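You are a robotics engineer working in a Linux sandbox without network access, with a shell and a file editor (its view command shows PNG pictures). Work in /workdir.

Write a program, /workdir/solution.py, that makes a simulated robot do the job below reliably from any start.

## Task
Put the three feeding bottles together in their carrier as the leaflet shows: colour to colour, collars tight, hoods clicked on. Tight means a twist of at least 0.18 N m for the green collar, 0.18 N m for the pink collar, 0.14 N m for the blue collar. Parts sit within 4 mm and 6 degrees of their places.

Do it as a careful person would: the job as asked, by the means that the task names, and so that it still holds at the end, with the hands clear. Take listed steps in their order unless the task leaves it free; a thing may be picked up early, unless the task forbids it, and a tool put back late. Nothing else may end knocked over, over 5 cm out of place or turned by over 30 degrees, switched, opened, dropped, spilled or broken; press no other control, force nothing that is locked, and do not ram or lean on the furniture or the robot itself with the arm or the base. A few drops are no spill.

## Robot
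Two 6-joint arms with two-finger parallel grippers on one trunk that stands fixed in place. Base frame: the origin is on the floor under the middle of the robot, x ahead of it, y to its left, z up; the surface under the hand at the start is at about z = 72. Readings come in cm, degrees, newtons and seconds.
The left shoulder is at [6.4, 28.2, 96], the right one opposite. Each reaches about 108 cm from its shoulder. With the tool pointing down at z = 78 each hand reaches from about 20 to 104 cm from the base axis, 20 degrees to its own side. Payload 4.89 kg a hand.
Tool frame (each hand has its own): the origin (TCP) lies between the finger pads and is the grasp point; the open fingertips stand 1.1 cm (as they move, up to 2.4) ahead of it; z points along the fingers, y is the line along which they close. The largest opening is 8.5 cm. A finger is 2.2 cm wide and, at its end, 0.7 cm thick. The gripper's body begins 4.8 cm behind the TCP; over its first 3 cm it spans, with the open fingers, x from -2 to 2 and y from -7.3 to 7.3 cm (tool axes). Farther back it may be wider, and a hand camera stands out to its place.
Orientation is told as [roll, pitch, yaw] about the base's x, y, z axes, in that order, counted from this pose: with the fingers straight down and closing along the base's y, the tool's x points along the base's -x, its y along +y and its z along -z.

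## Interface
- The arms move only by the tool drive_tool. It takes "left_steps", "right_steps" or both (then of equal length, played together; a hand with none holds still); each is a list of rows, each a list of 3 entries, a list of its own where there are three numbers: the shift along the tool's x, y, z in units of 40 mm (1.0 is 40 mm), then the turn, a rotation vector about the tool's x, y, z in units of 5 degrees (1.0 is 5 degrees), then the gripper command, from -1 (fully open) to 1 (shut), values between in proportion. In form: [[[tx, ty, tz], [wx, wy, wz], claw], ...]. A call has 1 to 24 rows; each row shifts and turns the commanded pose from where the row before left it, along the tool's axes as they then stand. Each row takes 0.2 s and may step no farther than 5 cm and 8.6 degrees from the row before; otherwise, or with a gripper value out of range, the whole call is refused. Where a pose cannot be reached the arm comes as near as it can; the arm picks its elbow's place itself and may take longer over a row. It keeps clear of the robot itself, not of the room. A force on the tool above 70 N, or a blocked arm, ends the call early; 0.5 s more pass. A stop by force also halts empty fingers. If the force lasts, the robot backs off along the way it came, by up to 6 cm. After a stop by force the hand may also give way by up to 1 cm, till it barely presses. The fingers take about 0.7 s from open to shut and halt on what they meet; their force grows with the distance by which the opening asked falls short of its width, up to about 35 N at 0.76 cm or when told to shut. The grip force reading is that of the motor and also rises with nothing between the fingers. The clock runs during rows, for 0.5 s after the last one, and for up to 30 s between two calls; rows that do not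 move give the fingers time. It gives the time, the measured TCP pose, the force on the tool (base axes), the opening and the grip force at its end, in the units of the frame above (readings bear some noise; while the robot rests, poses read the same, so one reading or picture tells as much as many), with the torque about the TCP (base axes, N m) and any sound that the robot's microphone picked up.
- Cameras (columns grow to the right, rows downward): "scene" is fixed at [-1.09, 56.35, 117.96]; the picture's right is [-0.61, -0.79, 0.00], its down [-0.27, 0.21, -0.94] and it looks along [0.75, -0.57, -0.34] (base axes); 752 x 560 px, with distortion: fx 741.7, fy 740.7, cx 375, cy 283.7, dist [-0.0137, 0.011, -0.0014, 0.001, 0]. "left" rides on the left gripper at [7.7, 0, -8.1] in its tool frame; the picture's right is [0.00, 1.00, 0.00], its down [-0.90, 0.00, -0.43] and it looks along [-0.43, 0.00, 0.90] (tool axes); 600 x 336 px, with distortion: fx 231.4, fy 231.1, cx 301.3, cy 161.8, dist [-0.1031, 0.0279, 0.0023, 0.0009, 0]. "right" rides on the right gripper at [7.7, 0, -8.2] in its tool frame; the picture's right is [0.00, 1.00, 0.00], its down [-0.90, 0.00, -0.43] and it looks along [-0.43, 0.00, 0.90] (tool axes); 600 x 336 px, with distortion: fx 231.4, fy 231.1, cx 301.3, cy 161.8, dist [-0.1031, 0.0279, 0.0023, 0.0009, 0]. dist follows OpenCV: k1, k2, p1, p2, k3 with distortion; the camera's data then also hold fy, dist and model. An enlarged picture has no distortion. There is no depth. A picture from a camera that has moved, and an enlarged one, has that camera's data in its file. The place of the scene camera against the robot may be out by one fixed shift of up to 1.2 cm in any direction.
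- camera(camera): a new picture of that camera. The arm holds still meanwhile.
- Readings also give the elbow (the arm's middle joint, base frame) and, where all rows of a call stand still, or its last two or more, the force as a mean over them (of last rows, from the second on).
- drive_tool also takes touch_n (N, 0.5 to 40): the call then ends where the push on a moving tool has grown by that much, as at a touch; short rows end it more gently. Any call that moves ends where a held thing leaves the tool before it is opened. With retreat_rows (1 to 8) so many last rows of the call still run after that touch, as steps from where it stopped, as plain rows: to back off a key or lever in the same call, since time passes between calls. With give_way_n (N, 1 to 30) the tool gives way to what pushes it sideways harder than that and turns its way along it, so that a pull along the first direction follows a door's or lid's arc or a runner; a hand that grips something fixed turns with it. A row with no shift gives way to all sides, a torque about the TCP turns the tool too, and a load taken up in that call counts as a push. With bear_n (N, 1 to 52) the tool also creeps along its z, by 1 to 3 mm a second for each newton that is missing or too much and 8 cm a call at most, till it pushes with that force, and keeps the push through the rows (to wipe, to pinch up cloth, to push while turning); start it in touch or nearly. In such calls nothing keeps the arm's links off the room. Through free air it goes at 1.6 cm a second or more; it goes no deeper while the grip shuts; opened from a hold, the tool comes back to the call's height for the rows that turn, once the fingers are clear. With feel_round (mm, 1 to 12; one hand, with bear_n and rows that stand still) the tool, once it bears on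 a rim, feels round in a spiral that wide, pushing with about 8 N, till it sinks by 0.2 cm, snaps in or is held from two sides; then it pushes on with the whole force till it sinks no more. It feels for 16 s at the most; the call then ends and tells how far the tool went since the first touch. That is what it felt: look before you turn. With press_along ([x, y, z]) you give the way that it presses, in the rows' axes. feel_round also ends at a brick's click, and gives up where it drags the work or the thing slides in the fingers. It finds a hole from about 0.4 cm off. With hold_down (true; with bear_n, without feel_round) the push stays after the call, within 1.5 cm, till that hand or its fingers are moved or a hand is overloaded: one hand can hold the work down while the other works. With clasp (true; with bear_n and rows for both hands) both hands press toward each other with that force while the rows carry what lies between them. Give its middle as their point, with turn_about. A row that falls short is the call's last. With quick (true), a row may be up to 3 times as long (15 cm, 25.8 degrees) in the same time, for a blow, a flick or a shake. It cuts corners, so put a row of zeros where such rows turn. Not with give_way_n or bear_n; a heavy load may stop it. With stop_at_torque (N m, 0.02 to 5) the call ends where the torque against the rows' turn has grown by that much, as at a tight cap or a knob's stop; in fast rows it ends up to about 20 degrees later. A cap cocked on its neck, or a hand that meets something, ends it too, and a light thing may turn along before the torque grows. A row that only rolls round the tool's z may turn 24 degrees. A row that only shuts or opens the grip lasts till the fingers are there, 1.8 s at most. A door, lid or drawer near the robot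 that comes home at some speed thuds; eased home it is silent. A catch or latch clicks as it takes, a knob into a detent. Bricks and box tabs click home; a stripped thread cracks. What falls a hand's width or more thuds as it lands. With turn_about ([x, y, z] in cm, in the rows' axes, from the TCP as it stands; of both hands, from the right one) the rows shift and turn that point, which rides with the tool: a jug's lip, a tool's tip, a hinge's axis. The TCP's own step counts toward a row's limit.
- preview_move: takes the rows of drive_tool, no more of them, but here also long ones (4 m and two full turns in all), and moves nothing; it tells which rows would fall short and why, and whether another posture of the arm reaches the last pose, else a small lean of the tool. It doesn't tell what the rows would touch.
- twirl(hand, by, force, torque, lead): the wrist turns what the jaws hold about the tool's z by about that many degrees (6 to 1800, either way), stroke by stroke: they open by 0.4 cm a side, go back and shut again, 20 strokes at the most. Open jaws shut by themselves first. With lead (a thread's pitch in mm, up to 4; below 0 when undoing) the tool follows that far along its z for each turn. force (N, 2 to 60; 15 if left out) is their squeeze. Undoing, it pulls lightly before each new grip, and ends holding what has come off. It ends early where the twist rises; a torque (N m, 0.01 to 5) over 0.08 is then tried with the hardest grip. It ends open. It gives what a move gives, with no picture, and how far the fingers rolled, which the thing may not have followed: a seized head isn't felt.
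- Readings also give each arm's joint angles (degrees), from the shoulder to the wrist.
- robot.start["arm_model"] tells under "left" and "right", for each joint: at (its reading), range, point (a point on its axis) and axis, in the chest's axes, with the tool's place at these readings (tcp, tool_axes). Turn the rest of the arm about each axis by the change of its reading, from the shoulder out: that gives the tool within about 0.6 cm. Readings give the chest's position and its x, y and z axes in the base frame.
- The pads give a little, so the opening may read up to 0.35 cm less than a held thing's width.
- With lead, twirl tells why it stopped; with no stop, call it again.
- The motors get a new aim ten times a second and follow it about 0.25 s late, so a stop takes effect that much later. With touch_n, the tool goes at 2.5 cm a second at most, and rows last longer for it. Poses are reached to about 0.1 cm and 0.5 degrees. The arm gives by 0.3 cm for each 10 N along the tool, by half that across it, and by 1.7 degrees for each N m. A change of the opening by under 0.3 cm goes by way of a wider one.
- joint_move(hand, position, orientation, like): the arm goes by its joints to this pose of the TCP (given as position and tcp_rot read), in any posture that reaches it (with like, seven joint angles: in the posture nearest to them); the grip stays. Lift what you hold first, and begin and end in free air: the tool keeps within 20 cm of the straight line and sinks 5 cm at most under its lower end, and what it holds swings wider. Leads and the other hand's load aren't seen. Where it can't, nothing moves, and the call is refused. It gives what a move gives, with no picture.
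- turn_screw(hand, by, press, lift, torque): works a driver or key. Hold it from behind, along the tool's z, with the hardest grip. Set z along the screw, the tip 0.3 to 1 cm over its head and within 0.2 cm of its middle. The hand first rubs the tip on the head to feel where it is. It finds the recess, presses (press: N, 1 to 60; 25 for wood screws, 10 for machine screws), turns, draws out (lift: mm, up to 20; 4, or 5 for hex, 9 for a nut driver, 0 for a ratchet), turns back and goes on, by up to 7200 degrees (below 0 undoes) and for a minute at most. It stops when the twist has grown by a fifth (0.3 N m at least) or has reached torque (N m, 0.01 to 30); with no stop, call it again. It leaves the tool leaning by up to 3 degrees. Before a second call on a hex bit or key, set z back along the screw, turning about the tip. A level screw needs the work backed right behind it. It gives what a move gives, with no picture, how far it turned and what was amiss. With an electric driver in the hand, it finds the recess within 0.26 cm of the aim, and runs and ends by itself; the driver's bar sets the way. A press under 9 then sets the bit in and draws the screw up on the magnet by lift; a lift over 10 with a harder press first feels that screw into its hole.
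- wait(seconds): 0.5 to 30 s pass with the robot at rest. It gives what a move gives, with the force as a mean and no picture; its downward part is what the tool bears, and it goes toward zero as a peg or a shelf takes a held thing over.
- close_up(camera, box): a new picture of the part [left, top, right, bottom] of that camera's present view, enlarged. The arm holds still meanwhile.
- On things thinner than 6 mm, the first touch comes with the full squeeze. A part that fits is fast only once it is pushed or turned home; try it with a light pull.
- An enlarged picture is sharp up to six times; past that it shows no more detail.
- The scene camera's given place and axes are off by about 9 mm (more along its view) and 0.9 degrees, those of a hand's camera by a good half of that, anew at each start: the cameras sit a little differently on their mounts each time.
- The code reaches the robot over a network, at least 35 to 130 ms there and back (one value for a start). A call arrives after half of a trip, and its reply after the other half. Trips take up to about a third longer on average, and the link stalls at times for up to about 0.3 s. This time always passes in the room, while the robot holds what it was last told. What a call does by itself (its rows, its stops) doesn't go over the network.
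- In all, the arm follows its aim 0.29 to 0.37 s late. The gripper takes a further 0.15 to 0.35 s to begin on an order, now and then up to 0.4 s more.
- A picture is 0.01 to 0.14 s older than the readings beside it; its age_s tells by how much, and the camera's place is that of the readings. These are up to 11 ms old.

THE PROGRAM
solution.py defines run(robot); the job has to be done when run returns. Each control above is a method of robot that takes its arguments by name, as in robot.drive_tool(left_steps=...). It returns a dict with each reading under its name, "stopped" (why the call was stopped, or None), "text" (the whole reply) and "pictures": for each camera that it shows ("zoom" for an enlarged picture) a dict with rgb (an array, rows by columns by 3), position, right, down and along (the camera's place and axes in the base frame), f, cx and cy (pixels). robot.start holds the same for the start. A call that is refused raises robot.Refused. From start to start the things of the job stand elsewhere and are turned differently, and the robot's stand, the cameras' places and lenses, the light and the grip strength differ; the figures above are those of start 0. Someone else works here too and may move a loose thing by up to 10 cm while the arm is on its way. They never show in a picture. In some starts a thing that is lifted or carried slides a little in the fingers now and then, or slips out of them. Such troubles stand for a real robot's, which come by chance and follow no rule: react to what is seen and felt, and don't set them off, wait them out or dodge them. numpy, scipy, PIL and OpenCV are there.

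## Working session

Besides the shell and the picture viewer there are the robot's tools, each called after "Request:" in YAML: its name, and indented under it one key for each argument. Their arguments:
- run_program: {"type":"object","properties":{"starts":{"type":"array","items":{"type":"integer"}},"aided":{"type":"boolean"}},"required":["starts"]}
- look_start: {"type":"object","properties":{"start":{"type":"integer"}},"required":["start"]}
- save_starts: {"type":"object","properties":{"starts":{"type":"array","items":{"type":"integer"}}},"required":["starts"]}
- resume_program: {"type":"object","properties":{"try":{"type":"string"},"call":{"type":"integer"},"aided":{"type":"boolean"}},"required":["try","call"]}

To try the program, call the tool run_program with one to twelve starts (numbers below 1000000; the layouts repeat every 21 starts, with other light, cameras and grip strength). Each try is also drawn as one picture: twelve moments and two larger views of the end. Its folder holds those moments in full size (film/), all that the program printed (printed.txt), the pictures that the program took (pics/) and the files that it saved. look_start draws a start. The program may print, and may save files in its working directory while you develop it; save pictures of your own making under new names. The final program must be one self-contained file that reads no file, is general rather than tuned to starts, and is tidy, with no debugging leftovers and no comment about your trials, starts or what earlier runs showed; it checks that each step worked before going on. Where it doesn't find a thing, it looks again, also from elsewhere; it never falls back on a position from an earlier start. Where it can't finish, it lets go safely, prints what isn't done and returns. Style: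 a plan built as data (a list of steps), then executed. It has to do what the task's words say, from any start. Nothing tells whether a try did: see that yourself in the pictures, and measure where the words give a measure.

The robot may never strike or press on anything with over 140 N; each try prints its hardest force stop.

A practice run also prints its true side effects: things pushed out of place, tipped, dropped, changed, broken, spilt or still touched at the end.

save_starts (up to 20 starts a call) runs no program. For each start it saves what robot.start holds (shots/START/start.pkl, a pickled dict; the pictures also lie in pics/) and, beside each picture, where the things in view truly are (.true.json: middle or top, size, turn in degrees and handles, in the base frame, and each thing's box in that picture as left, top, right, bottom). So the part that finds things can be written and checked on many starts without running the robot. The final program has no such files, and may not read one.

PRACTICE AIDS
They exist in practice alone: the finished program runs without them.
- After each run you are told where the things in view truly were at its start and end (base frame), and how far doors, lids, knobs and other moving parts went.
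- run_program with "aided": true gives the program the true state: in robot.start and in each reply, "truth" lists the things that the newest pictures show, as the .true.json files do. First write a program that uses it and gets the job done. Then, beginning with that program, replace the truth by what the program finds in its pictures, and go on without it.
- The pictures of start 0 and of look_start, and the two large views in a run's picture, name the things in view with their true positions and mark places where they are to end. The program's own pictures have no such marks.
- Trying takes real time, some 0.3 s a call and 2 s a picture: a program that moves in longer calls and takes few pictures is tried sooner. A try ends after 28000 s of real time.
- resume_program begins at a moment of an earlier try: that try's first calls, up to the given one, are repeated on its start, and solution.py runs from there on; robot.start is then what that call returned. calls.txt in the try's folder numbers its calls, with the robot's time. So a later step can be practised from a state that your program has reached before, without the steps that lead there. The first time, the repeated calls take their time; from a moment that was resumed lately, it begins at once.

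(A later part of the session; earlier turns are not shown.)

Request:
run_program:
  starts: [4011,4013,4015,4016,1014,6014,6015,6016]
  aided: true

```text
start 4011: the program ran to its end; ended at 1280 s after 831 calls; force stops 0; side effects: none; picture: runs/036_start4011/film.png
truly, at the start (base frame, cm): green feeding bottle middle [82.6, 19.9, 78.6], turned 83.0 degrees; vent tube middle [52.2, 24.6, 76.3], turned -26.0 degrees; teat middle [66.7, 25.9, 75.0], turned -141.0 degrees; pink feeding bottle middle [55.8, 9.8, 78.6], turned -91.0 degrees; vent tube middle [77.4, 36.1, 76.3], turned 42.0 degrees; teat middle [50.3, -23.6, 74.0], turned -12.0 degrees; blue feeding bottle middle [54.2, 2.5, 78.6], turned -173.0 degrees; vent tube middle [73.9, 17.5, 74.2], turned -30.0 degrees; teat middle [54.8, 17.5, 75.0], turned 16.0 degrees; green collar middle [63.7, -1.7, 74.0], turned -62.0 degrees; green hood middle [79.7, -31.0, 75.5], turned -24.0 degrees; pink collar middle [52.3, -33.3, 73.7], turned -177.0 degrees; pink hood middle [59.8, -44.6, 74.5], turned 59.0 degrees; blue collar middle [68.7, -25.0, 74.0], turned 150.0 degrees; blue hood middle [77.2, -22.6, 75.5], turned -29.0 degrees; grey draining board middle [68.5, -3.0, 74.7], turned -90.0 degrees
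truly, at the end (base frame, cm): green feeding bottle middle [74.4, 5.2, 79.2], turned 68.0 degrees; vent tube middle [74.4, 5.2, 81.6], turned -46.0 degrees; teat middle [74.4, 5.3, 87.1], turned -157.0 degrees; pink feeding bottle middle [74.4, -3.0, 79.2], turned 178.0 degrees; blue feeding bottle middle [74.4, -11.3, 79.2], turned -123.0 degrees; teat middle [74.5, -11.2, 87.1], turned 33.0 degrees; green collar middle [74.4, 5.2, 84.7], turned -77.0 degrees; green hood middle [74.4, 5.2, 87.5], turned -47.0 degrees; pink collar middle [74.4, -3.0, 84.7], turned 0.0 degrees; pink hood middle [74.4, -3.0, 87.5], turned 89.0 degrees; blue collar middle [74.4, -11.3, 84.7], turned -7.0 degrees; blue hood middle [74.4, -11.3, 87.5], turned 1.0 degrees
The green collar is tight at 0.41 N m.
The pink collar is tight at 0.47 N m.
The blue collar is tight at 0.39 N m.
All three bottles are put together.

start 4013: the program ran to its end; ended at 1285 s after 832 calls; force stops 0; side effects: none; picture: runs/036_start4013/film.png
truly, at the start (base frame, cm): green feeding bottle middle [67.4, 21.0, 78.6], turned -107.0 degrees; vent tube middle [40.6, 4.8, 76.3], turned 27.0 degrees; teat middle [72.7, 12.3, 75.0], turned -15.0 degrees; pink feeding bottle middle [43.8, 32.8, 78.6], turned -109.0 degrees; vent tube middle [48.6, 10.4, 74.2], turned -6.0 degrees; teat middle [47.9, -13.2, 75.0], turned 126.0 degrees; blue feeding bottle middle [66.6, 47.5, 74.6], turned 173.0 degrees; vent tube middle [56.2, 31.1, 74.2], turned -72.0 degrees; teat middle [61.7, -22.1, 75.0], turned 15.0 degrees; green collar middle [69.2, -33.5, 74.0], turned -127.0 degrees; green hood middle [47.9, -39.6, 74.5], turned -114.0 degrees; pink collar middle [41.7, -6.6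, 73.6], turned -174.0 degrees; pink hood middle [41.0, -26.2, 75.0], turned -164.0 degrees; blue collar middle [41.5, 17.5, 73.6], turned -121.0 degrees; blue hood middle [72.4, -24.7, 75.5], turned 178.0 degrees; bottle carrier middle [63.9, 2.0, 74.9], turned -90.0 degrees
truly, at the end (base frame, cm): green feeding bottle middle [64.6, 10.4, 79.2], turned -119.0 degrees; teat middle [64.5, -6.0, 87.1], turned -16.0 degrees; pink feeding bottle middle [64.6, 2.2, 79.2], turned -152.0 degrees; blue feeding bottle middle [64.6, -6.0, 79.2], turned 100.0 degrees; green hood middle [64.6, 10.4, 87.5], turned -71.0 degrees; pink collar middle [64.6, 2.2, 84.7], turned -146.0 degrees; pink hood middle [64.6, 2.2, 87.5], turned -121.0 degrees; blue collar middle [64.6, -6.0, 84.7], turned 167.0 degrees; blue hood middle [64.6, -6.0, 87.5], turned -122.0 degrees
The green collar is tight at 0.49 N m.
The pink collar is tight at 0.45 N m.
The blue collar is tight at 0.40 N m.
All three bottles are put together.

start 4015: the program ran to its end; ended at 1366 s after 830 calls; force stops 0; side effects: none; picture: runs/036_start4015/film.png
truly, at the start (base frame, cm): green feeding bottle middle [59.6, 31.0, 78.6], turned 87.0 degrees; vent tube middle [60.3, 22.7, 74.2], turned -153.0 degrees; teat middle [69.7, 32.8, 74.7], turned 157.0 degrees; pink feeding bottle middle [54.3, 42.8, 77.6], turned -54.0 degrees; vent tube middle [37.7, 24.2, 76.3], turned -153.0 degrees; teat middle [47.7, 21.6, 75.0], turned 98.0 degrees; blue feeding bottle middle [47.2, 15.1, 78.6], turned -95.0 degrees; vent tube middle [36.5, 37.0, 76.3], turned 170.0 degrees; teat middle [47.2, 3.3, 75.0], turned -115.0 degrees; green collar middle [67.2, -31.2, 74.0], turned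 129.0 degrees; green hood middle [53.4, -33.2, 75.5], turned -35.0 degrees; pink collar middle [42.9, -31.4, 74.0], turned -166.0 degrees; pink hood middle [53.9, -16.3, 75.5], turned 168.0 degrees; blue collar middle [40.9, -20.1, 74.0], turned -30.0 degrees; blue hood middle [62.8, -16.9, 75.5], turned -129.0 degrees; bottle carrier middle [58.9, 2.0, 74.9], turned -90.0 degrees
truly, at the end (base frame, cm): green feeding bottle middle [59.7, 10.1, 79.2], turned 67.0 degrees; teat middle [59.7, -6.3, 87.1], turned 115.0 degrees; pink feeding bottle middle [59.6, 1.9, 79.2], turned -87.0 degrees; blue feeding bottle middle [59.7, -6.3, 79.2], turned 160.0 degrees; green collar middle [59.7, 10.1, 84.7], turned 96.0 degrees; green hood middle [59.7, 10.1, 87.5], turned -7.0 degrees; pink collar middle [59.6, 1.9, 84.7], turned 171.0 degrees; pink hood middle [59.6, 1.9, 87.5], turned 77.0 degrees; blue collar middle [59.7, -6.3, 84.7], turned -146.0 degrees; blue hood middle [59.7, -6.3, 87.5], turned 142.0 degrees
Trying to put the tube at the pink mark: the white tube has left the fingers.
Trying to put the tube at the blue mark: the white tube has left the fingers.
The green collar is tight at 0.43 N m.
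The pink collar is tight at 0.40 N m.
The blue collar is tight at 0.42 N m.
All three bottles are put together.

start 4016: the program ran to its end; ended at 1926 s after 1356 calls; force stops 0; side effects: none; picture: runs/036_start4016/film.png
truly, at the start (base frame, cm): green feeding bottle middle [70.3, 19.8, 78.6], turned -75.0 degrees; vent tube middle [44.4, 5.9, 73.6], turned -135.0 degrees; teat middle [54.2, 30.7, 74.5], turned -125.0 degrees; pink feeding bottle middle [63.2, 36.5, 74.6], turned -180.0 degrees; vent tube middle [40.5, 19.1, 76.3], turned 175.0 degrees; teat middle [66.2, 10.4, 75.0], turned 33.0 degrees; blue feeding bottle middle [53.8, 10.8, 78.6], turned 174.0 degrees; vent tube middle [58.0, 19.8, 74.2], turned -112.0 degrees; teat middle [51.4, -25.8, 75.0], turned -178.0 degrees; green collar middle [63.2, -37.4, 74.0], turned 151.0 degrees; green hood middle [41.3, -19.3, 75.0], turned -76.0 degrees; pink collar middle [51.2, -46.1, 73.7], turned -127.0 degrees; pink hood middle [46.6, -36.1, 75.5], turned -25.0 degrees; blue collar middle [55.3, -37.0, 74.0], turned -175.0 degrees; blue hood middle [75.3, -35.8, 75.1], turned 158.0 degrees; bottle carrier middle [63.9, -8.0, 74.9], turned -90.0 degrees
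truly, at the end (base frame, cm): green feeding bottle middle [64.5, 0.2, 79.2], turned -105.0 degrees; vent tube middle [64.5, 0.1, 81.6], turned 108.0 degrees; teat middle [54.2, 30.7, 74.5], turned -125.0 degrees; pink feeding bottle middle [64.4, -8.0, 79.2], turned 157.0 degrees; vent tube middle [59.0, -3.3, 74.5], turned 101.0 degrees; teat middle [66.2, 10.4, 75.0], turned 33.0 degrees; blue feeding bottle middle [64.5, -16.2, 79.2], turned 39.0 degrees; vent tube middle [64.5, -8.1, 81.6], turned -85.0 degrees; teat middle [51.4, -25.8, 75.0], turned -178.0 degrees; green collar middle [63.2, -37.4, 74.0], turned 151.0 degrees; green hood middle [49.5, -13.9, 75.5], turned -108.0 degrees; pink collar middle [51.2, -46.1, 73.7], turned -127.0 degrees; pink hood middle [63.6, 22.0, 75.5], turned -9.0 degrees; blue collar middle [55.3, -37.0, 74.0], turned -175.0 degrees; blue hood middle [75.3, -35.8, 75.1], turned 158.0 degrees
truly, parts that move: brown mailer right inner wall turns from 90 (shut) to 0 (open) degrees: 0 at the start, 0 to 0 on the way, 0 at the end
Trying to put the tube at the green mark: the white tube has left the fingers.
Trying to put the tube at the blue mark: there is no way to bring the white tube to its place.
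Trying to get ready: the white tube has been moved.
Trying to put the tube at the blue mark: the white tube is not where it was.
Trying to put the tube at the blue mark: there is no way to bring the white tube to its place.
Trying to put the tube at the blue mark: there is no way to bring the white tube to its place.
Trying to put the tube at the blue mark: there is no way to bring the white tube to its place.
Trying to get ready: the white tube is not where it was.
Trying to put the tube at the blue mark: the white tube is not to be found.
Trying to put the tube at the blue mark: the white tube is not where it was.
Trying to put the tube at the blue mark: the white tube is not where it was.
Trying to put the tube at the blue mark: the white tube needs another grasp.
Not done: put the tube at the blue mark; put the teat at the green mark; put the teat at the pink mark; put the teat at the blue mark; put the collar at the green mark; put the collar at the pink mark; put the collar at the blue mark; tighten the collar at the green mark; tighten the collar at the pink mark; tighten the collar at the blue mark; put the hood at the green mark; put the hood at the pink mark; put the hood at the blue mark

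start 1014: the program ran to its end; ended at 1655 s after 1113 calls; force stops 0; side effects: bottles green hood is still touched; picture: runs/036_start1014/film.png
truly, at the start (base frame, cm): green feeding bottle middle [51.3, 22.0, 78.6], turned -173.0 degrees; vent tube middle [37.4, 15.6, 76.3], turned 2.0 degrees; teat middle [52.5, 31.9, 74.0], turned 81.0 degrees; pink feeding bottle middle [77.9, 24.4, 74.6], turned -85.0 degrees; vent tube middle [36.7, -12.2, 76.3], turned 14.0 degrees; teat middle [36.5, -18.9, 74.5], turned 164.0 degrees; blue feeding bottle middle [48.2, 1.6, 78.6], turned -100.0 degrees; vent tube middle [36.3, 2.1, 76.3], turned 83.0 degrees; teat middle [36.2, -25.3, 74.0], turned 103.0 degrees; green collar middle [42.8, -34.5, 74.0], turned -4.0 degrees; green hood middle [62.5, -42.9, 75.5], turned -135.0 degrees; pink collar middle [66.3, -31.5, 74.0], turned 115.0 degrees; pink hood middle [45.0, -7.5, 75.5], turned -177.0 degrees; blue collar middle [45.2, -43.0, 74.0], turned 91.0 degrees; blue hood middle [57.5, -27.9, 75.5], turned 54.0 degrees; bottle leaflet middle [83.3, -5.2, 85.3], turned -90.0 degrees
truly, at the end (base frame, cm): green feeding bottle middle [59.6, 0.2, 79.2], turned 159.0 degrees; teat middle [59.6, 0.2, 87.1], turned -10.0 degrees; pink feeding bottle middle [59.6, -8.0, 79.2], turned 62.0 degrees; teat middle [59.4, -16.1, 87.1], turned -2.0 degrees; blue feeding bottle middle [59.4, -16.1, 79.2], turned -147.0 degrees; teat middle [59.6, -8.0, 87.1], turned -52.0 degrees; green collar middle [59.6, 0.2, 84.7], turned 41.0 degrees; green hood middle [44.4, -20.1, 104.4], turned -136.0 degrees; pink collar middle [59.6, -8.0, 84.7], turned 51.0 degrees; pink hood middle [45.0,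 -7.5, 75.5], turned -177.0 degrees; blue collar middle [59.4, -16.1, 84.7], turned 80.0 degrees; blue hood middle [57.5, -27.9, 75.5], turned 54.0 degrees; grey draining board middle [53.5, -8.0, 74.7], turned -90.0 degrees; bottle carrier middle [58.8, -8.0, 74.9], turned -90.0 degrees
Trying to put the bottle at the pink mark: there is no way to bring the pink bottle to its place.
Trying to put the teat at the blue mark: the amber teat needs another grasp.
Trying to put the teat at the blue mark: the amber teat needs another grasp.
The green collar is tight at 0.44 N m.
The pink collar is tight at 0.43 N m.
The blue collar is tight at 0.38 N m.
Trying to put the hood at the green mark: the green hood stopped short of its place.
Trying to put the hood at the green mark: there is no place to put the green hood down.
Trying to put the hood at the green mark: there is no place to put the green hood down.
Trying to put the hood at the green mark: there is no place to put the green hood down.
Trying to put the hood at the green mark: there is no place to put the green hood down.
Trying to put the hood at the green mark: there is no place to put the green hood down.
Trying to put the hood at the green mark: there is no place to put the green hood down.
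Trying to put the hood at the green mark: there is no place to put the green hood down.
Trying to put the hood at the green mark: there is no place to put the green hood down.
Trying to put the hood at the green mark: there is no place to put the green hood down.
Trying to put the hood at the green mark: there is no place to put the green hood down.
Trying to put the hood at the green mark: there is no place to put the green hood down.
Trying to get the hands clear: there is no place to put the green hood down.
Trying to get the hands clear: there is no place to put the green hood down.
Trying to get the hands clear: there is no place to put the green hood down.
Not done: put the hood at the green mark; put the hood at the pink mark; put the hood at the blue mark

start 6014: the program ran to its end; ended at 1353 s after 839 calls; force stops 0; side effects: none; picture: runs/036_start6014/film.png
truly, at the start (base frame, cm): green feeding bottle middle [61.4, 11.8, 78.6], turned 124.0 degrees; vent tube middle [76.3, 17.3, 73.6], turned 87.0 degrees; teat middle [49.4, -21.4, 75.0], turned 118.0 degrees; pink feeding bottle middle [61.3, 32.4, 77.6], turned -122.0 degrees; vent tube middle [45.4, 12.7, 76.3], turned 23.0 degrees; teat middle [72.3, 9.2, 75.0], turned -64.0 degrees; blue feeding bottle middle [68.3, 24.1, 78.6], turned 93.0 degrees; vent tube middle [46.0, 23.7, 76.3], turned -74.0 degrees; teat middle [46.8, -7.6, 74.5], turned -107.0 degrees; green collar middle [49.4, -32.3, 74.0], turned -124.0 degrees; green hood middle [74.0, -29.8, 75.5], turned 48.0 degrees; pink collar middle [59.4, -39.0, 74.0], turned -35.0 degrees; pink hood middle [63.6, -26.5, 75.5], turned -100.0 degrees; blue collar middle [55.9, -9.8, 74.0], turned -145.0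 degrees; blue hood middle [66.2, -48.0, 74.5], turned -166.0 degrees; bottle carrier middle [68.9, -8.0, 74.9], turned -90.0 degrees
truly, at the end (base frame, cm): green feeding bottle middle [69.5, 0.1, 79.2], turned 93.0 degrees; vent tube middle [69.4, -16.2, 81.6], turned 75.0 degrees; teat middle [69.5, 0.2, 87.1], turned 71.0 degrees; pink feeding bottle middle [69.5, -8.1, 79.2], turned -170.0 degrees; vent tube middle [69.5, -8.0, 81.6], turned -8.0 degrees; blue feeding bottle middle [69.5, -16.2, 79.2], turned 49.0 degrees; teat middle [69.5, -16.2, 87.1], turned -111.0 degrees; green collar middle [69.5, 0.1, 84.7], turned -156.0 degrees; green hood middle [69.5, 0.1, 87.5], turned 75.0 degrees; pink collar middle [69.5, -8.1, 84.7], turned -99.0 degrees; pink hood middle [69.5, -8.1, 87.5], turned -103.0 degrees; blue collar middle [69.5, -16.2, 84.7], turned 85.0 degrees; blue hood middle [69.5, -16.2, 87.5], turned 178.0 degrees
Trying to put the teat at the pink mark: the amber teat is not where it was.
The green collar is tight at 0.50 N m.
The pink collar is tight at 0.48 N m.
The blue collar is tight at 0.37 N m.
All three bottles are put together.

start 6015: the program ran to its end; ended at 1413 s after 862 calls; force stops 0; side effects: none; picture: runs/036_start6015/film.png
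truly, at the start (base frame, cm): green feeding bottle middle [49.1, 27.4, 77.6], turned -129.0 degrees; vent tube middle [35.5, -2.3, 76.3], turned 130.0 degrees; teat middle [49.8, 18.4, 75.0], turned -179.0 degrees; pink feeding bottle middle [76.8, 13.0, 74.6], turned 91.0 degrees; vent tube middle [56.5, 27.6, 76.3], turned -95.0 degrees; teat middle [36.6, -40.1, 74.0], turned -101.0 degrees; blue feeding bottle middle [60.4, 6.3, 78.6], turned 17.0 degrees; vent tube middle [68.3, -6.6, 73.7], turned -149.0 degrees; teat middle [36.0, -17.6, 74.0], turned -134.0 degrees; green collar middle [52.8, -38.5, 74.0], turned -114.0 degrees; green hood middle [36.2, -49.3, 75.0], turned -12.0 degrees; pink collar middle [49.2, -47.9, 74.0], turned 79.0 degrees; pink hood middle [45.1, -7.2, 75.5], turned -27.0 degrees; blue collar middle [44.5, -15.9, 74.0], turned 0.0 degrees; blue hood middle [66.8, -47.7, 75.5], turned 140.0 degrees; bottle carrier middle [58.9, -13.0, 74.9], turned -90.0 degrees
truly, at the end (base frame, cm): green feeding bottle middle [59.5, -4.8, 79.2], turned -164.0 degrees; teat middle [59.5, -4.8, 87.1], turned 150.0 degrees; pink feeding bottle middle [59.6, -13.0, 79.2], turned 5.0 degrees; teat middle [59.6, -21.2, 87.1], turned 90.0 degrees; blue feeding bottle middle [59.5, -21.3, 79.2], turned -31.0 degrees; teat middle [59.6, -12.9, 87.1], turned -136.0 degrees; green collar middle [59.5, -4.8, 84.7], turned -87.0 degrees; green hood middle [59.5, -4.8, 87.5], turned 23.0 degrees; pink collar middle [59.6, -13.0, 84.7], turned 119.0 degrees; pink hood middle [59.6, -13.0, 87.5], turned -57.0 degrees; blue collar middle [59.5, -21.3, 84.7], turned -58.0 degrees; blue hood middle [59.5, -21.3, 87.5], turned 167.0 degrees
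Trying to put the bottle at the pink mark: there is no way to bring the pink bottle to its place.
Trying to put the teat at the blue mark: the amber teat needs another grasp.
Trying to put the collar at the green mark: the green collar is not where it was.
The green collar is tight at 0.43 N m.
The pink collar is tight at 0.40 N m.
The blue collar is tight at 0.47 N m.
All three bottles are put together.

start 6016: the program ran to its end; ended at 1463 s after 914 calls; force stops 0; side effects: none; picture: runs/036_start6016/film.png
truly, at the start (base frame, cm): green feeding bottle middle [47.4, -6.0, 78.6], turned -38.0 degrees; vent tube middle [49.3, 5.4, 74.2], turned -171.0 degrees; teat middle [35.5, 14.0, 74.0], turned -56.0 degrees; pink feeding bottle middle [75.7, 14.0, 74.6], turned 87.0 degrees; vent tube middle [53.9, 14.8, 74.2], turned -108.0 degrees; teat middle [54.3, -41.5, 75.0], turned 78.0 degrees; blue feeding bottle middle [47.5, 26.7, 77.6], turned 156.0 degrees; vent tube middle [38.9, -14.2, 73.7], turned 68.0 degrees; teat middle [61.4, -32.1, 75.0], turned 113.0 degrees; green collar middle [37.7, -35.6, 73.8], turned -2.0 degrees; green hood middle [45.5, -25.6, 75.5], turned -6.0 degrees; pink collar middle [48.3, -51.0, 73.7], turned -78.0 degrees; pink hood middle [36.7, -28.1, 75.1], turned 115.0 degrees; blue collar middle [61.9, -53.4, 73.0], turned 135.0 degrees; blue hood middle [66.0, -40.4, 75.5], turned 16.0 degrees; bottle carrier middle [58.9, -13.0, 74.9], turned -90.0 degrees
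truly, at the end (base frame, cm): green feeding bottle middle [59.5, -4.8, 79.2], turned -9.0 degrees; teat middle [59.6, -21.2, 87.1], turned -117.0 degrees; pink feeding bottle middle [59.6, -13.0, 79.2], turned 175.0 degrees; teat middle [59.5, -4.9, 87.1], turned 104.0 degrees; blue feeding bottle middle [59.6, -21.2, 79.2], turned 111.0 degrees; teat middle [59.7, -13.1, 87.1], turned 131.0 degrees; green collar middle [59.5, -4.8, 84.7], turned 34.0 degrees; green hood middle [59.5, -4.8, 87.5], turned -53.0 degrees; pink collar middle [59.6, -13.0, 84.7], turned 57.0 degrees; pink hood middle [59.6, -13.0, 87.5], turned 69.0 degrees; blue collar middle [59.6, -21.2, 84.7], turned -12.0 degrees; blue hood middle [59.6, -21.2, 87.5], turned -14.0 degrees
Trying to put the bottle at the pink mark: there is no way to bring the pink bottle to its place.
The green collar is tight at 0.43 N m.
The pink collar is tight at 0.44 N m.
The blue collar is tight at 0.41 N m.
All three bottles are put together.
```

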